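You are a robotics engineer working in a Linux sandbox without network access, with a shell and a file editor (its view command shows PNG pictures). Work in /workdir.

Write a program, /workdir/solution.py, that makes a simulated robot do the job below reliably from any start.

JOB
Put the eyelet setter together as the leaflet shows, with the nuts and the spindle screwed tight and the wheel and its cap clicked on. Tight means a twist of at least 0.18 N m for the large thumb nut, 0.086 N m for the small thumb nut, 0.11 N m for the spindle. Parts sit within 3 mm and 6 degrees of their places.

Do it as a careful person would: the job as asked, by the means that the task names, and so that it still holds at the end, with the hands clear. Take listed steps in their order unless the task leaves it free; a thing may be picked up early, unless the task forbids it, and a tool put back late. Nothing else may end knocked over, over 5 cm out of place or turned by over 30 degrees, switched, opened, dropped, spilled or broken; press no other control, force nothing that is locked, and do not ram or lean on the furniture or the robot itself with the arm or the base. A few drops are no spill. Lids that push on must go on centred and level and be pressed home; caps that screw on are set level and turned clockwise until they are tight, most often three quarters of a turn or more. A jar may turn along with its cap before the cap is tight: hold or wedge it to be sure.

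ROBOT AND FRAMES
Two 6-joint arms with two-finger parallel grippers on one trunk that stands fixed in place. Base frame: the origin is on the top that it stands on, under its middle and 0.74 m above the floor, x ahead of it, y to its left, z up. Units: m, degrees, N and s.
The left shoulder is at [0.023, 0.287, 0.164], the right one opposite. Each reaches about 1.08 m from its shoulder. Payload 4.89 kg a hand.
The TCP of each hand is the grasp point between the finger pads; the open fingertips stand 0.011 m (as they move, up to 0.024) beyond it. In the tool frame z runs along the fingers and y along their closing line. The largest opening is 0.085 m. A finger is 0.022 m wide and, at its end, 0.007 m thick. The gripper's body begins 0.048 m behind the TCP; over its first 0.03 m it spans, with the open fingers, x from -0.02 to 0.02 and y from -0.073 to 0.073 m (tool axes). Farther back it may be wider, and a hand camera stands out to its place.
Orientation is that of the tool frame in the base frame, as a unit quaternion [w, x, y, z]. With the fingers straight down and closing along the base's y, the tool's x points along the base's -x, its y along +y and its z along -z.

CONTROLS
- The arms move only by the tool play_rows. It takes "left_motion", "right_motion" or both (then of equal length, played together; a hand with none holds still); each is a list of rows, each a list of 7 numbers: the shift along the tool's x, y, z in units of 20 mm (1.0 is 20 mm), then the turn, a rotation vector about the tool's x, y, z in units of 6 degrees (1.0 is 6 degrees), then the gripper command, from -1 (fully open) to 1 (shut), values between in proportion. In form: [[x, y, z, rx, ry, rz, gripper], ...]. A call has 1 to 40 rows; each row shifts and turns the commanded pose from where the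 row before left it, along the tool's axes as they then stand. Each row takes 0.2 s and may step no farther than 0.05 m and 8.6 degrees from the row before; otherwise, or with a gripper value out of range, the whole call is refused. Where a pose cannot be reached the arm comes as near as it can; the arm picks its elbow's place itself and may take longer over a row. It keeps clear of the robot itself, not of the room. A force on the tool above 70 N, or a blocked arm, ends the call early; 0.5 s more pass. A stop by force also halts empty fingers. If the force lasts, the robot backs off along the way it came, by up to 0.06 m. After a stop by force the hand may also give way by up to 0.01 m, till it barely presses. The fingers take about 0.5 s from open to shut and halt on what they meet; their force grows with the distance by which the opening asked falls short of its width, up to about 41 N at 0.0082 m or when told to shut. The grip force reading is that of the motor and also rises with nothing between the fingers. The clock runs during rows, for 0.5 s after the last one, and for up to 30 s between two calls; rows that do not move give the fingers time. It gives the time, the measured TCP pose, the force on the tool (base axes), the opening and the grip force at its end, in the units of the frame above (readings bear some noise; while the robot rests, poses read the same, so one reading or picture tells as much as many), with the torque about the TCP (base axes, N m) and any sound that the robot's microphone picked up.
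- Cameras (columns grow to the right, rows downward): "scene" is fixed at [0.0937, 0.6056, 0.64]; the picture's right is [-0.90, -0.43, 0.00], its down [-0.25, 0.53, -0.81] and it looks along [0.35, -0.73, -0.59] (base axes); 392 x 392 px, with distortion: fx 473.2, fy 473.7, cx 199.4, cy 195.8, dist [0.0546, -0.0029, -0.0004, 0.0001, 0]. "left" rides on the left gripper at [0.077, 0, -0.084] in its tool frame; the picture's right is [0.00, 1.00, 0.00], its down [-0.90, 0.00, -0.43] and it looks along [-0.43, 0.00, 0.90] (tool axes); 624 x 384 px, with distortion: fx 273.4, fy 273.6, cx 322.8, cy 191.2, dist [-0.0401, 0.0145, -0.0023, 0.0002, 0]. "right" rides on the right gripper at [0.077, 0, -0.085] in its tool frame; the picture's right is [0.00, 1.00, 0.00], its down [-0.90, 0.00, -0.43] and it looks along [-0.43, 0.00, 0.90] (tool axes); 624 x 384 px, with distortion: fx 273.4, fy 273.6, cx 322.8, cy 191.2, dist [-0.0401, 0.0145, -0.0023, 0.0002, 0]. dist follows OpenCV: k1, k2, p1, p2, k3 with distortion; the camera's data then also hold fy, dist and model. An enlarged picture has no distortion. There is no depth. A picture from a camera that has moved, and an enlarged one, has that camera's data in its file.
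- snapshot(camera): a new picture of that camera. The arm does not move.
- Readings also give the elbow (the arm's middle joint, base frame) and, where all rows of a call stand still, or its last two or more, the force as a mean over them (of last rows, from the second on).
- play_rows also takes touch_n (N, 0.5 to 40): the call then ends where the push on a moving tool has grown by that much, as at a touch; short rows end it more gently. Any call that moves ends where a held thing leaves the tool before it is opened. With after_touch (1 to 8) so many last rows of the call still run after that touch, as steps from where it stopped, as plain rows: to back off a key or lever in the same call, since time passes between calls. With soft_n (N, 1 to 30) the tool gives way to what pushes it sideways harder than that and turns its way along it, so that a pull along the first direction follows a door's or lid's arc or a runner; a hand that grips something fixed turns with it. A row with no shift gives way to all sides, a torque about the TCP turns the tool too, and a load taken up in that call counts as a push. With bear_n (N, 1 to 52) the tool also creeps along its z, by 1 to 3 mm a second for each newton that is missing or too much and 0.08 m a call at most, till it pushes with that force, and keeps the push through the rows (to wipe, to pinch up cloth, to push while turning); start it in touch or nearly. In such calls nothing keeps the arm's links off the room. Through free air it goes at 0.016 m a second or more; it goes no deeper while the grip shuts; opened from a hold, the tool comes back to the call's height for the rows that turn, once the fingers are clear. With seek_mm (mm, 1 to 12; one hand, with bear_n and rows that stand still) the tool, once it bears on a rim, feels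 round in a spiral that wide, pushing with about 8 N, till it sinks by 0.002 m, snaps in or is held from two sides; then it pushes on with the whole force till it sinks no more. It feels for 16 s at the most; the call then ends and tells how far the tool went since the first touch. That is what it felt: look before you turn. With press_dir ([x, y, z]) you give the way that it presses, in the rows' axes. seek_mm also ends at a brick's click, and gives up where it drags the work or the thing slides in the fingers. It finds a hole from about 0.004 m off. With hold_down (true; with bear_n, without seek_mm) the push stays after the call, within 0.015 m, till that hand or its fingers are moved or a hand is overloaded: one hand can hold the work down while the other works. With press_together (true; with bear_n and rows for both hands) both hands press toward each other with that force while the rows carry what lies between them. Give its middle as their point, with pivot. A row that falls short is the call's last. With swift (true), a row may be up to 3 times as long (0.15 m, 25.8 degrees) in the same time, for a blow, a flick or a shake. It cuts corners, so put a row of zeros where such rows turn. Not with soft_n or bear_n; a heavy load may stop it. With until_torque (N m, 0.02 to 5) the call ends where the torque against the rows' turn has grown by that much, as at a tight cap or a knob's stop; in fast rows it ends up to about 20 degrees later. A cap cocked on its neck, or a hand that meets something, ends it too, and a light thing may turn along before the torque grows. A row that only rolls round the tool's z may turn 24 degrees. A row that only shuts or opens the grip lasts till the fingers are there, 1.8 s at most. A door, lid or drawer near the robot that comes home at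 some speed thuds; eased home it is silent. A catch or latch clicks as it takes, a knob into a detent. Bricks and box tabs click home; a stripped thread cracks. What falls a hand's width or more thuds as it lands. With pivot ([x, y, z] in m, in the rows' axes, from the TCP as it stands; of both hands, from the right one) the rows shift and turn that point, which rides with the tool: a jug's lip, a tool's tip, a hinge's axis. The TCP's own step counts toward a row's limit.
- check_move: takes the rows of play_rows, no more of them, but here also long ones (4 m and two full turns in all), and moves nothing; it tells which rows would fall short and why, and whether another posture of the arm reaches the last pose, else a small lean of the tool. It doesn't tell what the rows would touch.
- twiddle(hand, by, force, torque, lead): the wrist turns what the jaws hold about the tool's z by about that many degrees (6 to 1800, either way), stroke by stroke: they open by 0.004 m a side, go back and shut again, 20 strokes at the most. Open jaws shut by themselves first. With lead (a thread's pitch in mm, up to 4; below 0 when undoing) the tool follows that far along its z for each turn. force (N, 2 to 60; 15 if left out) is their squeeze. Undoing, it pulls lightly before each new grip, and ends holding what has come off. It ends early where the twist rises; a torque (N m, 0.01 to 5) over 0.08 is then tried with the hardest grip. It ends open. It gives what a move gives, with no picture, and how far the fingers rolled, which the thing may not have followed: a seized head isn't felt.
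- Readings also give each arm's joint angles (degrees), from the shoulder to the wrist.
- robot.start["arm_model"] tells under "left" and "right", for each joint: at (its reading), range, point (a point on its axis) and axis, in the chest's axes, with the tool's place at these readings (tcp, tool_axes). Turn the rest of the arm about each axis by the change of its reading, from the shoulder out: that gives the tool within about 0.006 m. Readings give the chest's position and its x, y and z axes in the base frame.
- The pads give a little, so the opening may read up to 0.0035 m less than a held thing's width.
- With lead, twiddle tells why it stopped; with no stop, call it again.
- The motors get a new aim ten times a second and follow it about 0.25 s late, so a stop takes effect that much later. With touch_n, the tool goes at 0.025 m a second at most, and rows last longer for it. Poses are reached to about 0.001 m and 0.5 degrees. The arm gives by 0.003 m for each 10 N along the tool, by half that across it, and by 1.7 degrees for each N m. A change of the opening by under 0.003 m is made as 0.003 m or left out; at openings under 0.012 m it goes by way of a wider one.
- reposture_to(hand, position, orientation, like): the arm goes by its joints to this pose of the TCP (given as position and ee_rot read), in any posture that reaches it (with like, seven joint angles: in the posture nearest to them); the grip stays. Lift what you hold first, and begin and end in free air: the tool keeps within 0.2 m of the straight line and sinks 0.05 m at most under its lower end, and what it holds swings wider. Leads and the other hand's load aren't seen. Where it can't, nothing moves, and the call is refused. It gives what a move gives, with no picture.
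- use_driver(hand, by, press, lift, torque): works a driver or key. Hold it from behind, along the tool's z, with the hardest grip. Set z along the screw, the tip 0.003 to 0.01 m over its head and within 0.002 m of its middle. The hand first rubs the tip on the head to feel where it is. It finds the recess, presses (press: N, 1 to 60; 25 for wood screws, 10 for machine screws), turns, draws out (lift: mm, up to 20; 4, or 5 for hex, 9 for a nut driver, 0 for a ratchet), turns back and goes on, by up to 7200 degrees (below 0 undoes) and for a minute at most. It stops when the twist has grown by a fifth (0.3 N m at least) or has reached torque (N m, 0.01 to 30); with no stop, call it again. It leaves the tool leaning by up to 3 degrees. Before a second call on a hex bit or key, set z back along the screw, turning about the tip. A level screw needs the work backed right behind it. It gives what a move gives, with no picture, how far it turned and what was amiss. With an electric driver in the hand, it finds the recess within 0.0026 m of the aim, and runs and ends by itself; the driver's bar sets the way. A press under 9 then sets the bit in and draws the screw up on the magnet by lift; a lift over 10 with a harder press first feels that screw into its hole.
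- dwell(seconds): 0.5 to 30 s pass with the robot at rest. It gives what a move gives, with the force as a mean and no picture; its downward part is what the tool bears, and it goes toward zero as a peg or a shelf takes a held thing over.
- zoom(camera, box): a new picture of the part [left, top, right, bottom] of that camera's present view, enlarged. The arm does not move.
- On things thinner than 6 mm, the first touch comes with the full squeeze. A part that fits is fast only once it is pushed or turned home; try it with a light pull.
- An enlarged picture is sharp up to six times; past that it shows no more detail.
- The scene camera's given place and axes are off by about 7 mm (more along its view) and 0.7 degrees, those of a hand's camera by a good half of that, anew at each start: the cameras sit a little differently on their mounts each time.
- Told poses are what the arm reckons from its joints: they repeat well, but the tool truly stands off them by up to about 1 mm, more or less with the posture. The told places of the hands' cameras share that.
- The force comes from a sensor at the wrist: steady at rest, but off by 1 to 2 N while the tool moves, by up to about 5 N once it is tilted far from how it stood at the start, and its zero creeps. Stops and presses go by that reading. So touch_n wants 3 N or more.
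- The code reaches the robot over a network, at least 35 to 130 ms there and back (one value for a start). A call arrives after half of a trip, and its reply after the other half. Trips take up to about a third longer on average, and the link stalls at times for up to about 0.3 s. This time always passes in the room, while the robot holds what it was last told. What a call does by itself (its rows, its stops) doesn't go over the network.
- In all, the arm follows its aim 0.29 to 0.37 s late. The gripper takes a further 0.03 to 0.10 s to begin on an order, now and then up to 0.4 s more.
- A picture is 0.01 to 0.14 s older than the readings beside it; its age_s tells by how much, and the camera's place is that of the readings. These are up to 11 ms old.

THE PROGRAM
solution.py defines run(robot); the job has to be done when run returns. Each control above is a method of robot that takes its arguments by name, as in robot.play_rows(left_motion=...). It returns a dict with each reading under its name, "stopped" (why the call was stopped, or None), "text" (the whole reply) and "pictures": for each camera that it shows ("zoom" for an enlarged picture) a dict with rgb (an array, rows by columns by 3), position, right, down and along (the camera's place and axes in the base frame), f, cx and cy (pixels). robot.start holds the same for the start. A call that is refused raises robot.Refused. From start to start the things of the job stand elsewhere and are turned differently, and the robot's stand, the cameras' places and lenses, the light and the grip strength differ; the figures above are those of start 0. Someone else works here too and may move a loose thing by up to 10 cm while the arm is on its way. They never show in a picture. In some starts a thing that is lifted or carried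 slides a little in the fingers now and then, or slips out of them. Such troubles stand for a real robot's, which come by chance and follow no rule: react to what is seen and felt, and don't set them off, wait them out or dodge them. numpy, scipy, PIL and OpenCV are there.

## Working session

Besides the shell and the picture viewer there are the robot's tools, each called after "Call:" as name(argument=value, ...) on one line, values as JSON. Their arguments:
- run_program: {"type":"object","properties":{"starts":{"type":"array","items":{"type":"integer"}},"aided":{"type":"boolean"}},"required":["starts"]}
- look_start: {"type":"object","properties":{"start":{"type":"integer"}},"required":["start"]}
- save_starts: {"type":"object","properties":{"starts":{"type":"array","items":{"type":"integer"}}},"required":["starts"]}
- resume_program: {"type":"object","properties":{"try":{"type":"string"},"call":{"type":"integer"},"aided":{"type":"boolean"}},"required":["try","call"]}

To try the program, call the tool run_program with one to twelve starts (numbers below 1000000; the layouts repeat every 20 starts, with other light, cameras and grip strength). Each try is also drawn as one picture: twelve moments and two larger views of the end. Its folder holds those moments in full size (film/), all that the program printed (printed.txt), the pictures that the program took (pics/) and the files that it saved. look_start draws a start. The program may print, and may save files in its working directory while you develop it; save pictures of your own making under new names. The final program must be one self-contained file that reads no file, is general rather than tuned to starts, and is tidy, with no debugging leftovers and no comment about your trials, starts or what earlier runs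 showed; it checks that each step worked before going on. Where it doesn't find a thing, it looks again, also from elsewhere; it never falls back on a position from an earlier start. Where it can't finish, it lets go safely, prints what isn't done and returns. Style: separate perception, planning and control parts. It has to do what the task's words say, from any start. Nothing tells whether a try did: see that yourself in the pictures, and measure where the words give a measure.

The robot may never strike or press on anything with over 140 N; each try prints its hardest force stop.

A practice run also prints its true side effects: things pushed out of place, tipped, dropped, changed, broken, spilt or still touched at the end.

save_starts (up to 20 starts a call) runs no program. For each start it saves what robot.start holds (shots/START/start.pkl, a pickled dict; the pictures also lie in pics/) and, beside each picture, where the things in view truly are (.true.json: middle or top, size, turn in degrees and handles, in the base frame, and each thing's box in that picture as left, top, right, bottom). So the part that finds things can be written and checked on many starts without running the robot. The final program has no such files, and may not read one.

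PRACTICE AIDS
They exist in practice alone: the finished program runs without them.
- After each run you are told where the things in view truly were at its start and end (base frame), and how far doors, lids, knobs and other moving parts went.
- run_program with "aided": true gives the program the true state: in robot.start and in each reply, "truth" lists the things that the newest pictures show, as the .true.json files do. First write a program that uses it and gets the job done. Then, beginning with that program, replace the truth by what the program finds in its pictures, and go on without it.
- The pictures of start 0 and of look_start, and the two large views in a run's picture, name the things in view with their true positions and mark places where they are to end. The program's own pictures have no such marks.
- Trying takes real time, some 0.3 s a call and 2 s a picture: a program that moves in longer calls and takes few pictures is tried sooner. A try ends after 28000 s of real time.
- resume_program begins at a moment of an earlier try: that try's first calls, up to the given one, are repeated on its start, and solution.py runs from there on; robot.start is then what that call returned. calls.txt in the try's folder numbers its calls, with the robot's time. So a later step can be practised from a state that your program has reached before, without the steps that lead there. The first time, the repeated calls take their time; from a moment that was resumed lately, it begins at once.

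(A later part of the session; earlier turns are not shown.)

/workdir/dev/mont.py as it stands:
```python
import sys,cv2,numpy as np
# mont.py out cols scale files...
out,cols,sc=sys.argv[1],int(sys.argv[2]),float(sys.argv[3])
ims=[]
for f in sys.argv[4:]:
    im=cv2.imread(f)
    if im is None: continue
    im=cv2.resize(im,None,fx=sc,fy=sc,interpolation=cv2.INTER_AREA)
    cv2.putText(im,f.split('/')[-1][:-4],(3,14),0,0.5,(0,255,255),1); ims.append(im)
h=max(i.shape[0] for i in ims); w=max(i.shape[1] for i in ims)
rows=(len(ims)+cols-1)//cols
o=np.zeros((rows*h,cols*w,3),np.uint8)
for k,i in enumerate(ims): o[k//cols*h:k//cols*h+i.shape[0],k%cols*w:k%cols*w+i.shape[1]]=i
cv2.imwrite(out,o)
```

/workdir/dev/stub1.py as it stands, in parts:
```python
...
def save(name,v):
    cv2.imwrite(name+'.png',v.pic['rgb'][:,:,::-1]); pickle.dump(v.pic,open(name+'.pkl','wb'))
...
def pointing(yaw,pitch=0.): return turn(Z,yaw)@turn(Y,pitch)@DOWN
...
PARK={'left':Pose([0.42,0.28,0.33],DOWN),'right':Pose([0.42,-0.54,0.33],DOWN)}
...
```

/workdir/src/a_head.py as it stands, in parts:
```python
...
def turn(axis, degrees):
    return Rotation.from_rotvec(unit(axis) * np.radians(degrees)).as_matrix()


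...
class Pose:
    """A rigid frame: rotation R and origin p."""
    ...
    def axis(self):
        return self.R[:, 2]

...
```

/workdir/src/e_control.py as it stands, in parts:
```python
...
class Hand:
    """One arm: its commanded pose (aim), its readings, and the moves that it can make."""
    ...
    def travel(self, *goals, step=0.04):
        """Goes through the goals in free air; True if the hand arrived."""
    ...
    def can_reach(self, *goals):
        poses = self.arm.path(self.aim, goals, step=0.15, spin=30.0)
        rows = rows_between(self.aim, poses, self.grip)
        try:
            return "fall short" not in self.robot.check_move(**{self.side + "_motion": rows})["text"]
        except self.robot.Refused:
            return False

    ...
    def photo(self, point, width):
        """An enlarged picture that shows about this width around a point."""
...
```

Call:
run_program(starts=[23,30,35,26], aided=true)

```text
start 23: the program ran to its end; ended at 44 s after 46 calls; force stops 0; side effects: none; picture: runs/010_start23/film.png
truly, at the start (base frame, m): lower die middle [0.48, 0.095, 0.037], turned -90.0 degrees; cloth fence middle [0.253, -0.056, 0.016], turned -158.0 degrees; return spring middle [0.365, 0.277, 0.029], turned -35.0 degrees; buffer middle [0.506, -0.14, 0.015], turned -72.0 degrees; return spring middle [0.4, -0.323, 0.029], turned -70.0 degrees; buffer middle [0.261, -0.128, 0.015], turned -84.0 degrees; ram plate middle [0.353, 0.169, 0.016], turned -101.0 degrees; top punch middle [0.308, -0.319, 0.028], turned 33.0 degrees; yoke middle [0.31, -0.255, 0.016], turned 3.0 degrees; large thumb nut middle [0.202, 0.156, 0.012], turned -60.0 degrees; large thumb nut middle [0.319, -0.163, 0.016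], turned 118.0 degrees; small thumb nut middle [0.357, 0.066, 0.016], turned -133.0 degrees; spindle middle [0.46, -0.213, 0.022], turned -96.0 degrees; hand wheel middle [0.455, 0.255, 0.02], turned -168.0 degrees; hub cap middle [0.519, -0.284, 0.015], turned 31.0 degrees; leaflet middle [0.634, -0.04, 0.142], turned -90.0 degrees
truly, at the end (base frame, m): lower die middle [0.48, 0.095, 0.037], turned -90.0 degrees; cloth fence middle [0.253, -0.056, 0.016], turned -158.0 degrees; return spring middle [0.365, 0.277, 0.029], turned -35.0 degrees; buffer middle [0.506, -0.14, 0.015], turned -72.0 degrees; buffer middle [0.261, -0.128, 0.015], turned -84.0 degrees; ram plate middle [0.353, 0.169, 0.016], turned -101.0 degrees; top punch middle [0.308, -0.319, 0.028], turned 33.0 degrees; yoke middle [0.31, -0.255, 0.016], turned 3.0 degrees; large thumb nut middle [0.202, 0.156, 0.012], turned -60.0 degrees; large thumb nut middle [0.319, -0.163, 0.016], turned 118.0 degrees; small thumb nut middle [0.357, 0.066, 0.016], turned -133.0 degrees; hand wheel middle [0.455, 0.255, 0.02], turned -168.0 degrees; setter base middle [0.38, -0.04, 0.071], turned -90.0 degrees; blue project board middle [0.47, -0.04, 0.019], turned -90.0 degrees; leaflet middle [0.634, -0.04, 0.142], turned -90.0 degrees
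left [0.5  0.2  0.01] 12 True 6.3
left [0.32 0.2  0.01] 25 True 8.1
left [0.14 0.2  0.01] 25 True 10.3
left [ 0.14 -0.04  0.01] 25 True 12.7
left [ 0.32 -0.04  0.01] 25 True 14.8
True 16.9
True 19.3
True 22.6
right [ 0.5  -0.28  0.01] 12 True 28.0
right [ 0.32 -0.28  0.01] 25 True 29.7
right [ 0.14 -0.28  0.01] 25 True 31.8
right [ 0.5  -0.04  0.01] 12 True 34.9
right [ 0.32 -0.04  0.01] 25 True 36.5
True 38.5
True 40.8
True 44.3

start 30: the program ran to its end; ended at 43 s after 46 calls; force stops 0; side effects: none; picture: runs/010_start30/film.png
truly, at the start (base frame, m): lower die middle [0.43, 0.145, 0.037], turned -90.0 degrees; cloth fence middle [0.132, -0.017, 0.009], turned 100.0 degrees; return spring middle [0.415, 0.293, 0.029], turned 159.0 degrees; buffer middle [0.328, -0.11, 0.015], turned -22.0 degrees; return spring middle [0.243, 0.035, 0.029], turned 60.0 degrees; buffer middle [0.285, -0.125, 0.015], turned -90.0 degrees; ram plate middle [0.26, 0.225, 0.016], turned -2.0 degrees; top punch middle [0.445, -0.047, 0.028], turned 30.0 degrees; yoke middle [0.257, -0.28, 0.016], turned 134.0 degrees; large thumb nut middle [0.062, 0.097, 0.007], turned 44.0 degrees; large thumb nut middle [0.244, -0.096, 0.016], turned 1.0 degrees; small thumb nut middle [0.375, 0.293, 0.016], turned -10.0 degrees; spindle middle [0.364, -0.283, 0.022], turned 131.0 degrees; hand wheel middle [0.252, 0.318, 0.02], turned 35.0 degrees; hub cap middle [0.455, -0.232, 0.015], turned 122.0 degrees; leaflet middle [0.584, 0.01, 0.142], turned -90.0 degrees
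truly, at the end (base frame, m): lower die middle [0.43, 0.145, 0.037], turned -90.0 degrees; cloth fence middle [0.132, -0.017, 0.009], turned 100.0 degrees; return spring middle [0.415, 0.293, 0.029], turned 159.0 degrees; buffer middle [0.328, -0.11, 0.015], turned -22.0 degrees; return spring middle [0.243, 0.035, 0.029], turned 60.0 degrees; buffer middle [0.285, -0.125, 0.015], turned -90.0 degrees; ram plate middle [0.26, 0.225, 0.016], turned -2.0 degrees; top punch middle [0.445, -0.047, 0.028], turned 30.0 degrees; yoke middle [0.257, -0.28, 0.016], turned 134.0 degrees; large thumb nut middle [0.062, 0.097, 0.007], turned 44.0 degrees; large thumb nut middle [0.244, -0.096, 0.016], turned 1.0 degrees; small thumb nut middle [0.375, 0.293, 0.016], turned -10.0 degrees; hand wheel middle [0.252, 0.318, 0.02], turned 35.0 degrees; setter base middle [0.33, 0.01, 0.071], turned -90.0 degrees; blue project board middle [0.42, 0.01, 0.019], turned -90.0 degrees; leaflet middle [0.584, 0.01, 0.142], turned -90.0 degrees
left [0.45 0.25 0.01] 12 True 5.8
left [0.27 0.25 0.01] 25 True 7.5
left [0.09 0.25 0.01] 25 True 9.5
left [0.45 0.01 0.01] 12 True 12.5
left [0.27 0.01 0.01] 25 True 14.2
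True 16.3
True 18.6
True 21.9
right [ 0.45 -0.23  0.01] 12 True 27.3
right [ 0.27 -0.23  0.01] 25 True 29.0
right [ 0.09 -0.23  0.01] 25 True 31.1
right [0.09 0.01 0.01] 25 True 33.4
right [0.27 0.01 0.01] 25 True 35.6
True 37.7
True 40.0
True 43.3

start 35: the program ran to its end; ended at 43 s after 46 calls; force stops 0; side effects: none; picture: runs/010_start35/film.png
truly, at the start (base frame, m): lower die middle [0.43, 0.095, 0.037], turned -90.0 degrees; cloth fence middle [0.17, 0.002, 0.016], turned -173.0 degrees; return spring middle [0.503, 0.212, 0.029], turned -53.0 degrees; return spring middle [0.337, -0.33, 0.029], turned 136.0 degrees; ram plate middle [0.263, 0.157, 0.016], turned -14.0 degrees; yoke middle [0.26, -0.255, 0.016], turned 3.0 degrees; large thumb nut middle [0.175, 0.08, 0.016], turned -26.0 degrees; large thumb nut middle [0.215, -0.175, 0.016], turned 90.0 degrees; small thumb nut middle [0.456, 0.271, 0.016], turned 31.0 degrees; spindle middle [0.39, -0.191, 0.022], turned -11.0 degrees; hand wheel middle [0.304, 0.239, 0.02], turned 170.0 degrees; leaflet middle [0.584, -0.04, 0.142], turned -90.0 degrees; blue project board middle [0.42, -0.04, 0.019], turned -90.0 degrees; setter base middle [0.33, -0.04, 0.071], turned -90.0 degrees
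truly, at the end (base frame, m): lower die middle [0.43, 0.095, 0.037], turned -90.0 degrees; cloth fence middle [0.17, 0.002, 0.016], turned -173.0 degrees; return spring middle [0.503, 0.212, 0.029], turned -53.0 degrees; buffer middle [0.147, 0.204, 0.011], turned -93.0 degrees; return spring middle [0.337, -0.33, 0.029], turned 136.0 degrees; buffer middle [0.24, -0.129, 0.015], turned 60.0 degrees; ram plate middle [0.263, 0.157, 0.016], turned -14.0 degrees; top punch middle [0.242, -0.331, 0.028], turned -152.0 degrees; yoke middle [0.26, -0.255, 0.016], turned 3.0 degrees; large thumb nut middle [0.175, 0.08, 0.016], turned -26.0 degrees; large thumb nut middle [0.215, -0.175, 0.016], turned 90.0 degrees; small thumb nut middle [0.456, 0.271, 0.016], turned 31.0 degrees; spindle middle [0.39, -0.191, 0.022], turned -11.0 degrees; hand wheel middle [0.304, 0.239, 0.02], turned 170.0 degrees; hub cap middle [0.294, -0.181, 0.015], turned -86.0 degrees; setter base middle [0.33, -0.04, 0.071], turned -90.0 degrees
left [0.45 0.2  0.01] 12 True 7.2
left [0.27 0.2  0.01] 25 True 8.7
left [0.09 0.2  0.01] 25 True 10.7
left [ 0.09 -0.04  0.01] 25 True 12.9
left [ 0.27 -0.04  0.01] 25 True 14.9
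True 16.9
True 19.2
True 22.4
right [ 0.45 -0.28  0.01] 12 True 27.7
right [ 0.27 -0.28  0.01] 25 True 29.2
right [ 0.09 -0.28  0.01] 25 True 31.1
right [ 0.45 -0.04  0.01] 12 True 34.0
right [ 0.27 -0.04  0.01] 25 True 35.5
True 37.7
True 39.9
True 43.2

start 26: the program ran to its end; ended at 42 s after 46 calls; force stops 0; side effects: none; picture: runs/010_start26/film.png
truly, at the start (base frame, m): lower die middle [0.48, 0.245, 0.037], turned -90.0 degrees; cloth fence middle [0.217, 0.078, 0.016], turned -85.0 degrees; return spring middle [0.465, 0.029, 0.029], turned -128.0 degrees; buffer middle [0.487, 0.395, 0.015], turned 72.0 degrees; return spring middle [0.404, -0.149, 0.029], turned 59.0 degrees; ram plate middle [0.303, 0.376, 0.016], turned 63.0 degrees; top punch middle [0.415, -0.067, 0.028], turned -26.0 degrees; yoke middle [0.347, -0.176, 0.016], turned -88.0 degrees; large thumb nut middle [0.154, 0.211, 0.007], turned 5.0 degrees; large thumb nut middle [0.265, -0.025, 0.016], turned 90.0 degrees; small thumb nut middle [0.319, 0.255, 0.016], turned -122.0 degrees; spindle middle [0.451, -0.032, 0.022], turned -40.0 degrees; hand wheel middle [0.561, 0.388, 0.02], turned -90.0 degrees; hub cap middle [0.503, -0.137, 0.015], turned -35.0 degrees; leaflet middle [0.634, 0.11, 0.142], turned -90.0 degrees; setter base middle [0.38, 0.11, 0.071], turned -90.0 degrees
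truly, at the end (base frame, m): lower die middle [0.48, 0.245, 0.037], turned -90.0 degrees; cloth fence middle [0.217, 0.078, 0.016], turned -85.0 degrees; return spring middle [0.465, 0.029, 0.029], turned -128.0 degrees; buffer middle [0.487, 0.395, 0.015], turned 72.0 degrees; return spring middle [0.404, -0.149, 0.029], turned 59.0 degrees; buffer middle [0.285, 0.04, 0.015], turned 143.0 degrees; ram plate middle [0.303, 0.376, 0.016], turned 63.0 degrees; top punch middle [0.415, -0.067, 0.028], turned -26.0 degrees; yoke middle [0.347, -0.176, 0.016], turned -88.0 degrees; large thumb nut middle [0.154, 0.211, 0.007], turned 5.0 degrees; large thumb nut middle [0.265, -0.025, 0.016], turned 90.0 degrees; small thumb nut middle [0.319, 0.255, 0.016], turned -122.0 degrees; spindle middle [0.451, -0.032, 0.022], turned -40.0 degrees; hand wheel middle [0.561, 0.388, 0.02], turned -90.0 degrees; setter base middle [0.38, 0.11, 0.071], turned -90.0 degrees; blue project board middle [0.47, 0.11, 0.019], turned -90.0 degrees
left [0.5  0.35 0.01] 12 True 6.2
left [0.32 0.35 0.01] 25 True 7.6
left [0.14 0.35 0.01] 25 True 9.4
left [0.5  0.11 0.01] 12 True 12.4
left [0.32 0.11 0.01] 25 True 13.8
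True 15.7
True 17.9
True 21.0
right [ 0.5  -0.13  0.01] 12 True 26.9
right [ 0.32 -0.13  0.01] 25 True 29.1
right [ 0.14 -0.13  0.01] 25 True 30.9
right [0.14 0.11 0.01] 25 True 32.8
right [0.32 0.11 0.01] 25 True 34.7
True 36.9
True 39.0
True 42.1
```

```bash
cd /workdir; ls runs; d=runs/*_start30; python3 dev/mont.py pics/m2.png 3 0.85 $d/wide.png $d/t*.png $d/cl1.png
```

```text
002_start1
003_start0
004_start0
005_start0
006_start0
007_start0
008_start0
009_start0
010_start23
010_start26
010_start30
010_start35
```

View /workdir/pics/m2.png

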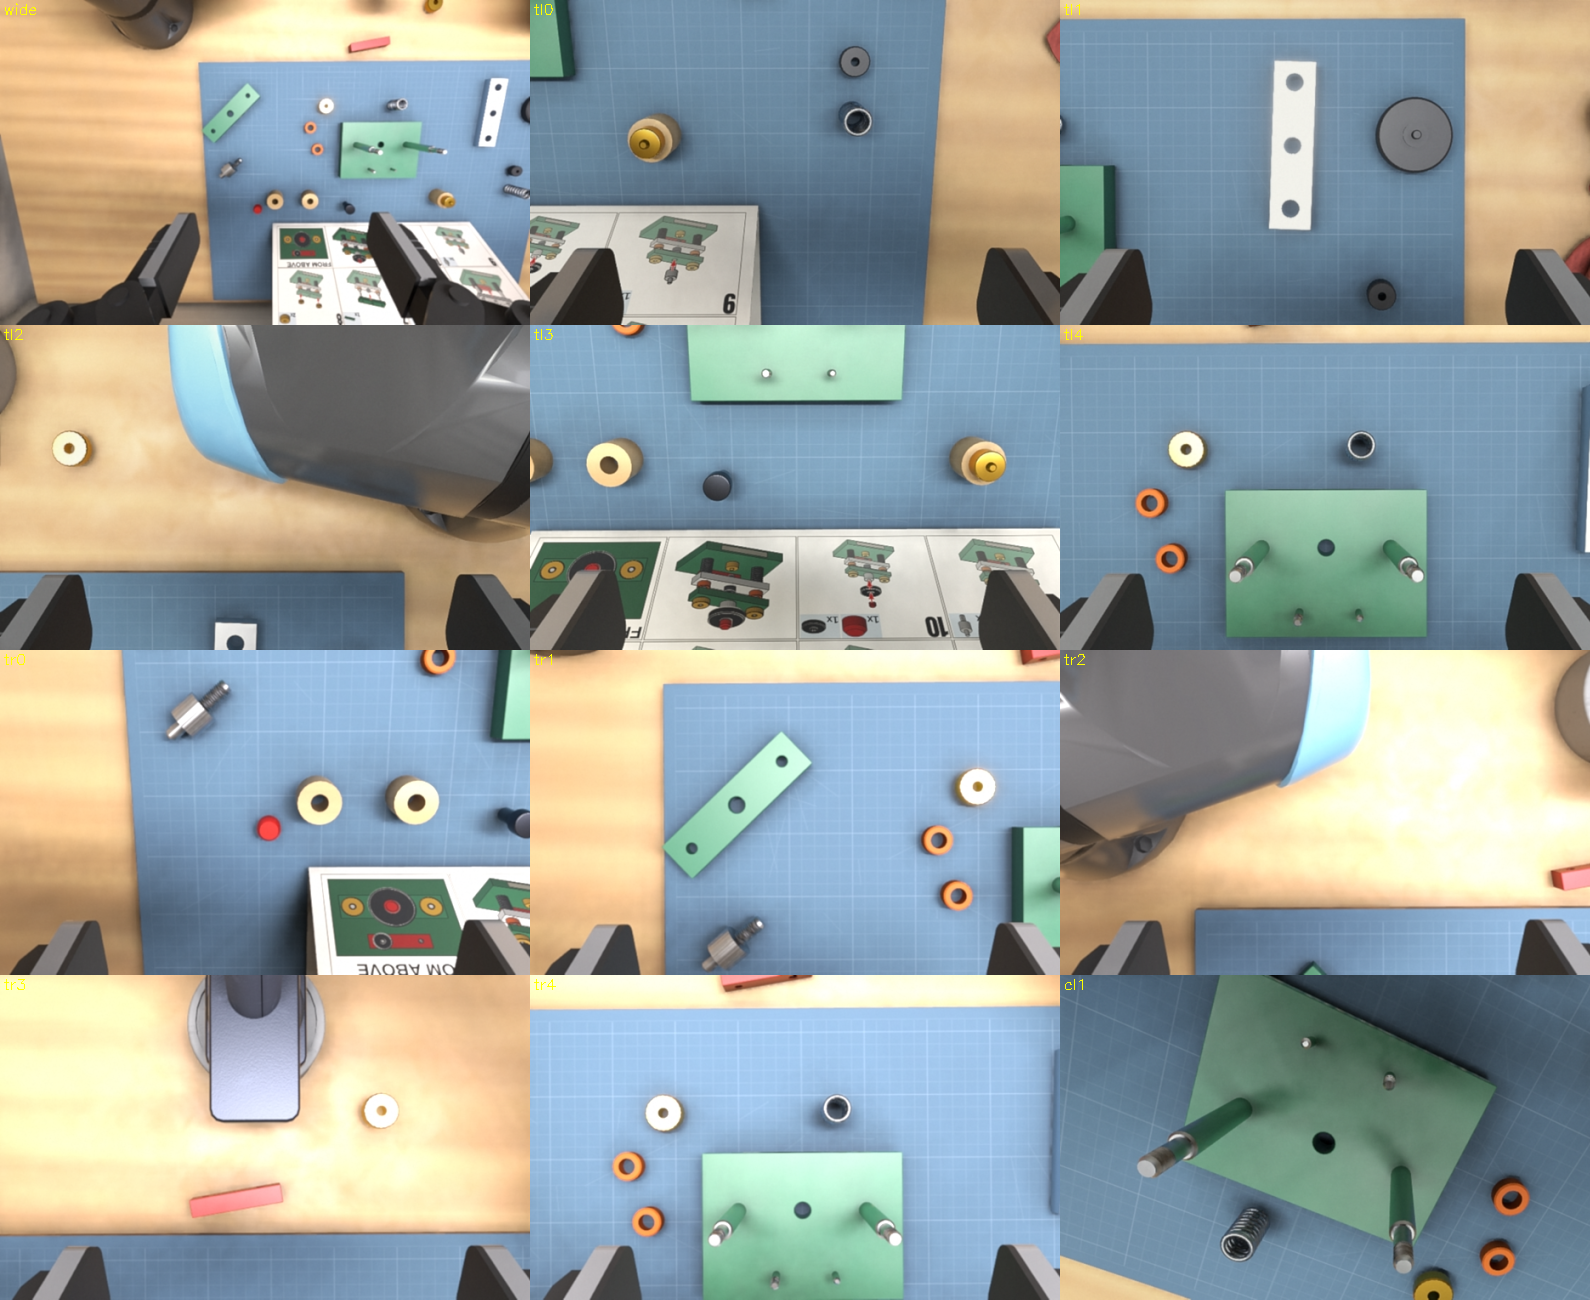

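```bash
cd /workdir
cat > dev/e9.py <<'EOF'
def cam_pose(h,target,dist,yaw,pitch,up=11):
    T=pointing(yaw,pitch); m=h.told_mount
    return Pose(np.array(target)-T@turn(Y,up)@m.axis*dist-T@m.p,T)
def run(robot):
    L=Hand(robot,'left'); R=Hand(robot,'right')
    R.travel(PARK['right'])
    def views(h,n,P,w,cands):
        k=0
        for yaw,pitch,d in cands:
            g=cam_pose(h,P,d,yaw,pitch); hi=Pose([*g.p[:2],0.22],g.R)
            if g.p[2]<0.075 or not h.can_reach(Pose([*h.aim.p[:2],0.22],h.aim.R),hi,g): print('skip',n,yaw,pitch,g.p); continue
            h.travel(Pose([*h.aim.p[:2],0.22],h.aim.R),hi,g); save(f'{n}{k}',h.photo(P,w)); k+=1
    for n,P,w in [('wheel',[0.548,0.169,0.02],0.08),('spring',[0.414,0.175,0.029],0.08),('ram',[0.36,0.162,0.016],0.16),('die',[0.48,-0.005,0.037],0.08),('snut',[0.275,0.141,0.016],0.07),('buf',[0.232,0.113,0.015],0.07)]:
        views(L,n,P,w,[(0,10,0.2),(0,-50,0.22) if P[0]>0.4 else (-90,-50,0.22),(-70,-35,0.2)])
    L.travel(Pose([*L.aim.p[:2],0.22],L.aim.R),PARK['left'])
    for n,P,w in [('punch',[0.499,-0.428,0.028],0.08),('cap',[0.439,-0.254,0.015],0.07),('hold',[0.48,-0.305,0.03],0.13),('yoke',[0.37,-0.43,0.016],0.2),('lnut',[0.265,-0.275,0.016],0.07),('fence',[0.27,-0.14,0.016],0.1),('spindle',[0.486,-0.207,0.022],0.1)]:
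        views(R,n,P,w,[(0,10,0.2),(70,-50,0.22),(40,-35,0.24)] if n!='punch' else [(0,10,0.2),(-40,-50,0.22),(-60,-40,0.22)])
EOF
cat src/a_head.py dev/stub1.py src/e_control.py dev/e9.py > solution.py
```

```text
(no output)
```

Call:
run_program(starts=[0])

```text
start 0: the program ran to its end; ended at 124 s after 101 calls; force stops 0; side effects: none; picture: runs/011_start0/film.png
truly, at the start (base frame, m): lower die middle [0.48, -0.005, 0.037], turned -90.0 degrees; cloth fence middle [0.27, -0.14, 0.016], turned -87.0 degrees; return spring middle [0.414, 0.175, 0.029], turned -161.0 degrees; buffer middle [0.232, 0.113, 0.015], turned 59.0 degrees; return spring middle [0.427, -0.306, 0.029], turned -54.0 degrees; buffer middle [0.309, -0.247, 0.015], turned -107.0 degrees; ram plate middle [0.36, 0.162, 0.016], turned -87.0 degrees; top punch middle [0.499, -0.428, 0.028], turned -34.0 degrees; yoke middle [0.37, -0.43, 0.016], turned -18.0 degrees; large thumb nut middle [0.154, -0.114, 0.007], turned 50.0 degrees; large thumb nut middle [0.265, -0.275, 0.016], turned 90.0 degrees; small thumb nut middle [0.275, 0.141, 0.016], turned -168.0 degrees; spindle middle [0.491, -0.21, 0.022], turned -122.0 degrees; hand wheel middle [0.548, 0.169, 0.02], turned -26.0 degrees; hub cap middle [0.439, -0.254, 0.015], turned -122.0 degrees; leaflet middle [0.634, -0.14, 0.142], turned -90.0 degrees
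truly, at the end (base frame, m): lower die middle [0.48, -0.005, 0.037], turned -90.0 degrees; cloth fence middle [0.27, -0.14, 0.016], turned -87.0 degrees; return spring middle [0.414, 0.175, 0.029], turned -161.0 degrees; buffer middle [0.232, 0.113, 0.015], turned 59.0 degrees; return spring middle [0.427, -0.306, 0.029], turned -54.0 degrees; buffer middle [0.309, -0.247, 0.015], turned -107.0 degrees; ram plate middle [0.36, 0.162, 0.016], turned -87.0 degrees; yoke middle [0.37, -0.43, 0.016], turned -18.0 degrees; large thumb nut middle [0.154, -0.114, 0.007], turned 50.0 degrees; large thumb nut middle [0.265, -0.275, 0.016], turned 90.0 degrees; small thumb nut middle [0.275, 0.141, 0.016], turned -168.0 degrees; spindle middle [0.491, -0.21, 0.022], turned -122.0 degrees; hand wheel middle [0.548, 0.169, 0.02], turned -26.0 degrees; hub cap middle [0.439, -0.254, 0.015], turned -122.0 degrees; setter base middle [0.38, -0.14, 0.071], turned -90.0 degrees; blue project board middle [0.47, -0.14, 0.019], turned -90.0 degrees
skip snut -90 -50 [0.27449089 0.22527991 0.11536105]
skip snut -70 -35 [0.26067431 0.17887503 0.12079142]
skip buf -90 -50 [0.23149089 0.19727991 0.11436105]
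skip buf -70 -35 [0.21767431 0.15087503 0.11979142]
skip yoke 40 -35 [ 0.31546102 -0.47579696  0.14627153]
skip lnut 70 -50 [ 0.23613893 -0.35437905  0.11477422]
skip lnut 40 -35 [ 0.21046102 -0.32079696  0.14627153]
skip fence 70 -50 [ 0.24113893 -0.21937905  0.11477422]
skip fence 40 -35 [ 0.21546102 -0.18579696  0.14627153]
```

```bash
cd /workdir; d=$(ls -d runs/*|tail -1); python3 dev/mont.py pics/m2.png 5 0.5 $d/*[12].png
```

```text
(no output)
```

View /workdir/pics/m2.png

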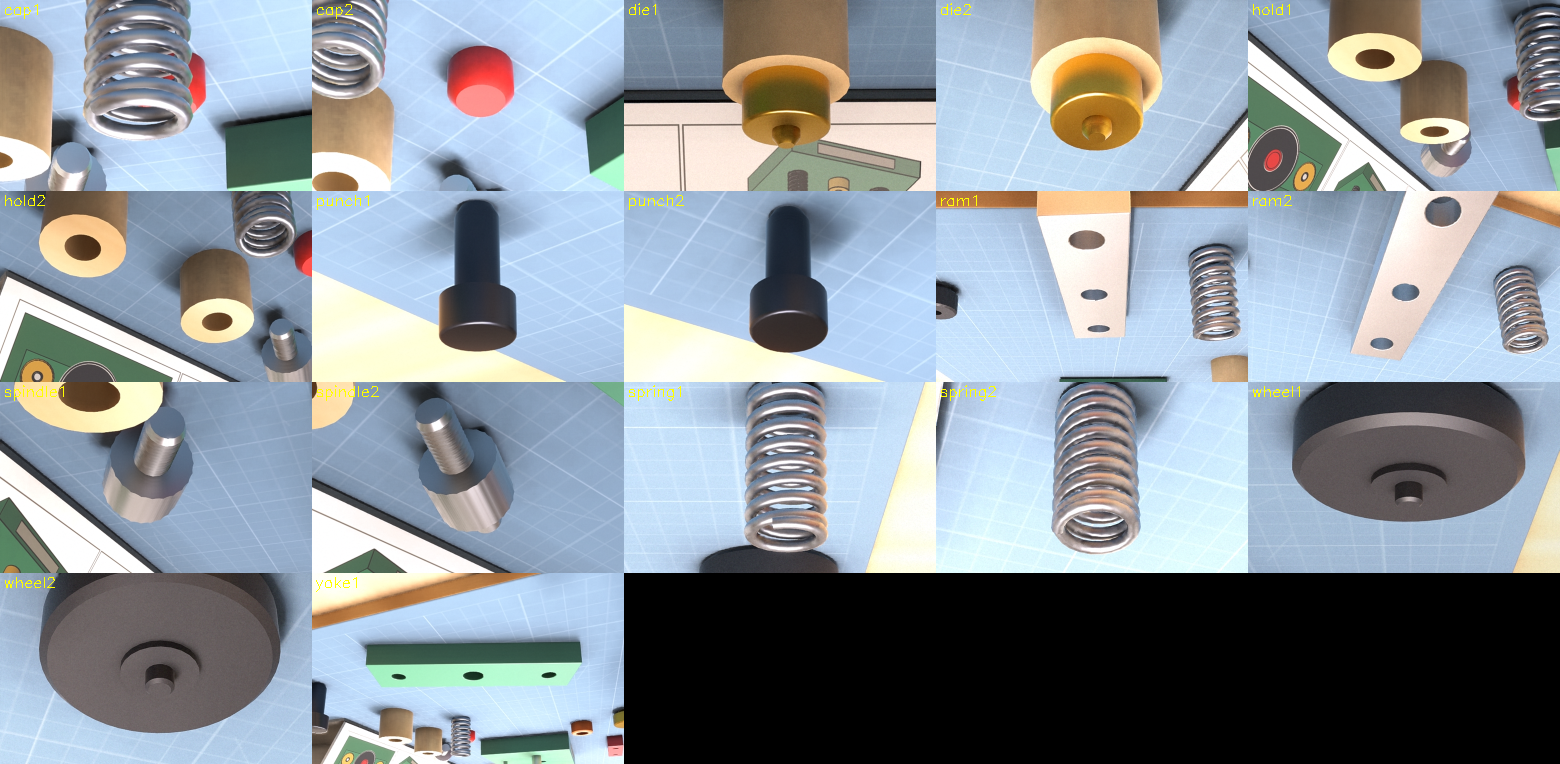

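```bash
cd /workdir && ls -la . src dev && cat src/a_head.py src/b_shapes.py
```

```text
.:
total 52
drwxr-xr-x  8 agent agent  4096 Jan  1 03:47 .
drwxr-xr-x 22 root  root   4096 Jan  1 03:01 ..
drwxr-xr-x  2 agent agent  4096 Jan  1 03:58 dev
drwxr-xr-x  2 agent agent  4096 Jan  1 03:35 pics
drwxr-xr-x 15 agent agent  4096 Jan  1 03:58 runs
drwxr-xr-x 22 agent agent  4096 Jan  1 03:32 shots
-rw-r--r--  1 agent agent 14205 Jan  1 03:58 solution.py
drwxr-xr-x  2 agent agent  4096 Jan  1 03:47 src
drwxr-xr-x  3 agent agent  4096 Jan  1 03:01 start0

dev:
total 80
drwxr-xr-x 2 agent agent 4096 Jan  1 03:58 .
drwxr-xr-x 8 agent agent 4096 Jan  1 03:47 ..
-rw-r--r-- 1 agent agent 3057 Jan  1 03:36 base0.py
-rw-r--r-- 1 agent agent 1744 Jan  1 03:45 c1.py
-rw-r--r-- 1 agent agent 3130 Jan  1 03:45 calib0.py
-rw-r--r-- 1 agent agent  450 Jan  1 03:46 corr0.pkl
-rw-r--r-- 1 agent agent  644 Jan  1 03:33 e1.py
-rw-r--r-- 1 agent agent 1328 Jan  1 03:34 e2.py
-rw-r--r-- 1 agent agent 1379 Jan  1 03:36 e3.py
-rw-r--r-- 1 agent agent 1689 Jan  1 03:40 e4.py
-rw-r--r-- 1 agent agent 1225 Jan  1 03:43 e5.py
-rw-r--r-- 1 agent agent 1092 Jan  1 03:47 e6.py
-rw-r--r-- 1 agent agent  711 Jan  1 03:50 e7.py
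-rw-r--r-- 1 agent agent 1481 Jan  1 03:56 e8.py
-rw-r--r-- 1 agent agent 1381 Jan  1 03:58 e9.py
-rw-r--r-- 1 agent agent  880 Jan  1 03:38 gridov.py
-rw-r--r-- 1 agent agent  595 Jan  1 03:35 mont.py
-rw-r--r-- 1 agent agent  564 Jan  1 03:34 stitch.py
-rw-r--r-- 1 agent agent 4542 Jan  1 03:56 stub1.py

src:
total 28
drwxr-xr-x 2 agent agent 4096 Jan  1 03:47 .
drwxr-xr-x 8 agent agent 4096 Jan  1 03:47 ..
-rw-r--r-- 1 agent agent 2695 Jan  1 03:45 a_head.py
-rw-r--r-- 1 agent agent 5464 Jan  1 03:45 b_shapes.py
-rw-r--r-- 1 agent agent 5587 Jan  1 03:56 e_control.py
"""Puts the eyelet setter together with two arms and their hand cameras.

Parts of this file: geometry, the models of the things, perception, planning, control, the job.
Lengths are in metres unless they are marked as millimetres; angles are in degrees.
"""
from dataclasses import dataclass, field

import cv2
import numpy as np
from scipy import ndimage
from scipy.spatial import cKDTree
from scipy.spatial.transform import Rotation

# ======================================================================================
# Geometry
# ======================================================================================

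MM = 0.001
X, Y, Z = np.eye(3)


def unit(v):
    v = np.asarray(v, float)
    return v / np.maximum(np.linalg.norm(v, axis=-1, keepdims=True), 1e-12)


def norm(v):
    return float(np.linalg.norm(v))


def turn(axis, degrees):
    return Rotation.from_rotvec(unit(axis) * np.radians(degrees)).as_matrix()


def turn_between(a, b):
    """The smallest rotation that takes direction a to direction b."""
    a, b = unit(a), unit(b)
    axis = np.cross(a, b)
    if norm(axis) < 1e-9:
        axis = np.cross(a, X if abs(a[0]) < 0.9 else Y)
    return turn(axis, angle_between(a, b))


def angle_between(a, b):
    return float(np.degrees(np.arccos(np.clip(unit(a) @ unit(b), -1, 1))))


def heading(v):
    return float(np.degrees(np.arctan2(v[1], v[0])))


def wrap(degrees, period=360):
    return (degrees + period / 2) % period - period / 2


class Pose:
    """A rigid frame: rotation R and origin p."""

    def __init__(self, p=(0, 0, 0), R=None):
        self.p = np.array(p, float)
        self.R = np.eye(3) if R is None else np.array(R, float)

    def __matmul__(self, other):
        return Pose(self.at(other.p), self.R @ other.R)

    def inverse(self):
        return Pose(-self.R.T @ self.p, self.R.T)

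    def at(self, points):
        return np.asarray(points, float) @ self.R.T + self.p

    def local(self, points):
        return (np.asarray(points, float) - self.p) @ self.R

    def shifted(self, shift):
        return Pose(self.p + shift, self.R)

    def turned(self, rotation, about=None):
        about = self.p if about is None else about
        return Pose(about + rotation @ (self.p - about), rotation @ self.R)

    def nudged(self, twist):
        """Shifted by twist[:3] and turned about its origin by twist[3:] (radians)."""
        return Pose(self.p + twist[:3], Rotation.from_rotvec(twist[3:]).as_matrix() @ self.R)

    @property
    def axis(self):
        return self.R[:, 2]

    @property
    def tilt(self):
        return angle_between(self.axis, Z)

    @property
    def yaw(self):
        return heading(self.R[:, 0])


# ======================================================================================
# Models of the things (given in millimetres)
# ======================================================================================

def ring(radius, z, count, centre=(0, 0)):
    """Points of a level circle and its tangents there."""
    a = (np.arange(count) + 0.5) * 2 * np.pi / count
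    points = np.c_[centre[0] + radius * np.cos(a), centre[1] + radius * np.sin(a), np.full(count, z)]
    return points, np.c_[-np.sin(a), np.cos(a), np.zeros(count)]


def line(a, b, spacing):
    """Points of a straight edge, short of its ends, and its direction there."""
    count = int(np.clip(norm(b - a) / spacing, 1, 40))
    t = ((np.arange(count) + 0.5) / count)[:, None]
    return a + t * (b - a), np.tile(unit(b - a), (count, 1))


class Turned:
    """A round solid. Its profile lists (radius, height) from the foot to the top."""

    def __init__(self, profile, centre=(0, 0)):
        self.profile = np.array(profile, float) * MM
        self.centre = np.array(centre, float) * MM
        self.corners = self.profile[np.r_[True, np.diff(self.profile, axis=0).any(axis=1)]]

    def contains(self, points, margin=0.0):
        r, z = self.profile.T
        radius = np.interp(points[..., 2], z + 1e-8 * np.arange(len(z)), r)
        across = np.hypot(points[..., 0] - self.centre[0], points[..., 1] - self.centre[1])
        return (across < radius + margin) & (points[..., 2] > z[0] - margin) & (points[..., 2] < z[-1] + margin)

    def edges(self, eye):
        out = [ring(r, z, int(np.clip(r / (0.3 * MM), 12, 56)), self.centre) for r, z in self.corners]
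        toward = eye[:2] - self.centre
        distance = norm(toward)
        for (r0, z0), (r1, z1) in zip(self.profile, self.profile[1:]):
            if z1 - z0 < 2 * MM:
                continue
            seen_radius = r0 + (r1 - r0) * (eye[2] - z0) / (z1 - z0)
            if abs(seen_radius) >= distance:
                continue
            for side in (1, -1):
                a = np.arctan2(toward[1], toward[0]) + side * np.arccos(seen_radius / distance)
                out_dir = np.array([np.cos(a), np.sin(a)])
                out.append(line(np.r_[self.centre + r0 * out_dir, z0], np.r_[self.centre + r1 * out_dir, z1], 1.3 * MM))
        return out

    def hulls(self):
        return [np.vstack([ring(r0, z0, 20, self.centre)[0], ring(r1, z1, 20, self.centre)[0]])
                for (r0, z0), (r1, z1) in zip(self.profile, self.profile[1:]) if z1 > z0]


class Block:
    """A box, centred on its z axis."""

    def __init__(self, length, width, foot, top):
        self.low = np.array([-length / 2, -width / 2, foot]) * MM
        self.high = np.array([length / 2, width / 2, top]) * MM
        self.vertices = np.array([np.where([i & 1, i & 2, i & 4], self.high, self.low) for i in range(8)])

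    def contains(self, points, margin=0.0):
        return ((points > self.low - margin) & (points < self.high + margin)).all(axis=-1)

    def edges(self, eye):
        return [line(self.vertices[i], self.vertices[i | bit], 2.2 * MM)
                for i in range(8) for bit in (1, 2, 4) if not i & bit]

    def hulls(self):
        return [self.vertices]


def bore(diameter, foot, top, centre=(0, 0)):
    return Turned([(diameter / 2, foot), (diameter / 2, top)], centre)


class Shape:
    """Solids with bores through them."""

    def __init__(self, solids, bores=()):
        self.solids, self.bores = list(solids), list(bores)
        self.hulls = [hull for solid in self.solids for hull in solid.hulls()]
        self.vertices = np.vstack(self.hulls)
        self.low, self.high = self.vertices.min(axis=0), self.vertices.max(axis=0)
        self.radius = float(np.linalg.norm(self.vertices, axis=1).max())

    def contains(self, points, margin=0.0):
        inside = np.zeros(points.shape[:-1], bool)
        near = ((points > self.low - margin) & (points < self.high + margin)).all(axis=-1)
        points = points[near]
        solid = np.any([s.contains(points, margin) for s in self.solids], axis=0)
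        for hole in self.bores:
            solid &= ~hole.contains(points, -margin)
        inside[near] = solid
        return inside

    def edges(self, eye):
        """Points and tangents of all creases and of the outline as seen from eye, hidden ones too."""
        found = [edge for solid in self.solids for edge in solid.edges(eye)]
        found += [ring(r, z, 24, hole.centre) for hole in self.bores for r, z in hole.corners]
        return np.vstack([p for p, _ in found]), np.vstack([t for _, t in found])

    def hides(self, points, eye, margin=-0.15 * MM, first=0.5 * MM):
        """Which of the points lie behind this shape as seen from eye."""
        rays = unit(eye - points)
        with np.errstate(divide="ignore", invalid="ignore"):
            spans = (np.array([self.low - abs(margin), self.high + abs(margin)])[:, None] - points) / rays
        enter = np.maximum(np.nanmax(spans.min(axis=0), axis=1), first)
        leave = np.nanmin(spans.max(axis=0), axis=1)
        crossing = leave > enter
        steps = np.linspace(0, 1, 36) ** 1.5
        along = enter[crossing, None] + (leave - enter)[crossing, None] * steps
        hidden = np.zeros(len(points), bool)
        samples = points[crossing, None] + along[..., None] * rays[crossing, None]
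        hidden[crossing] = self.contains(samples, margin).any(axis=1)
        return hidden
```

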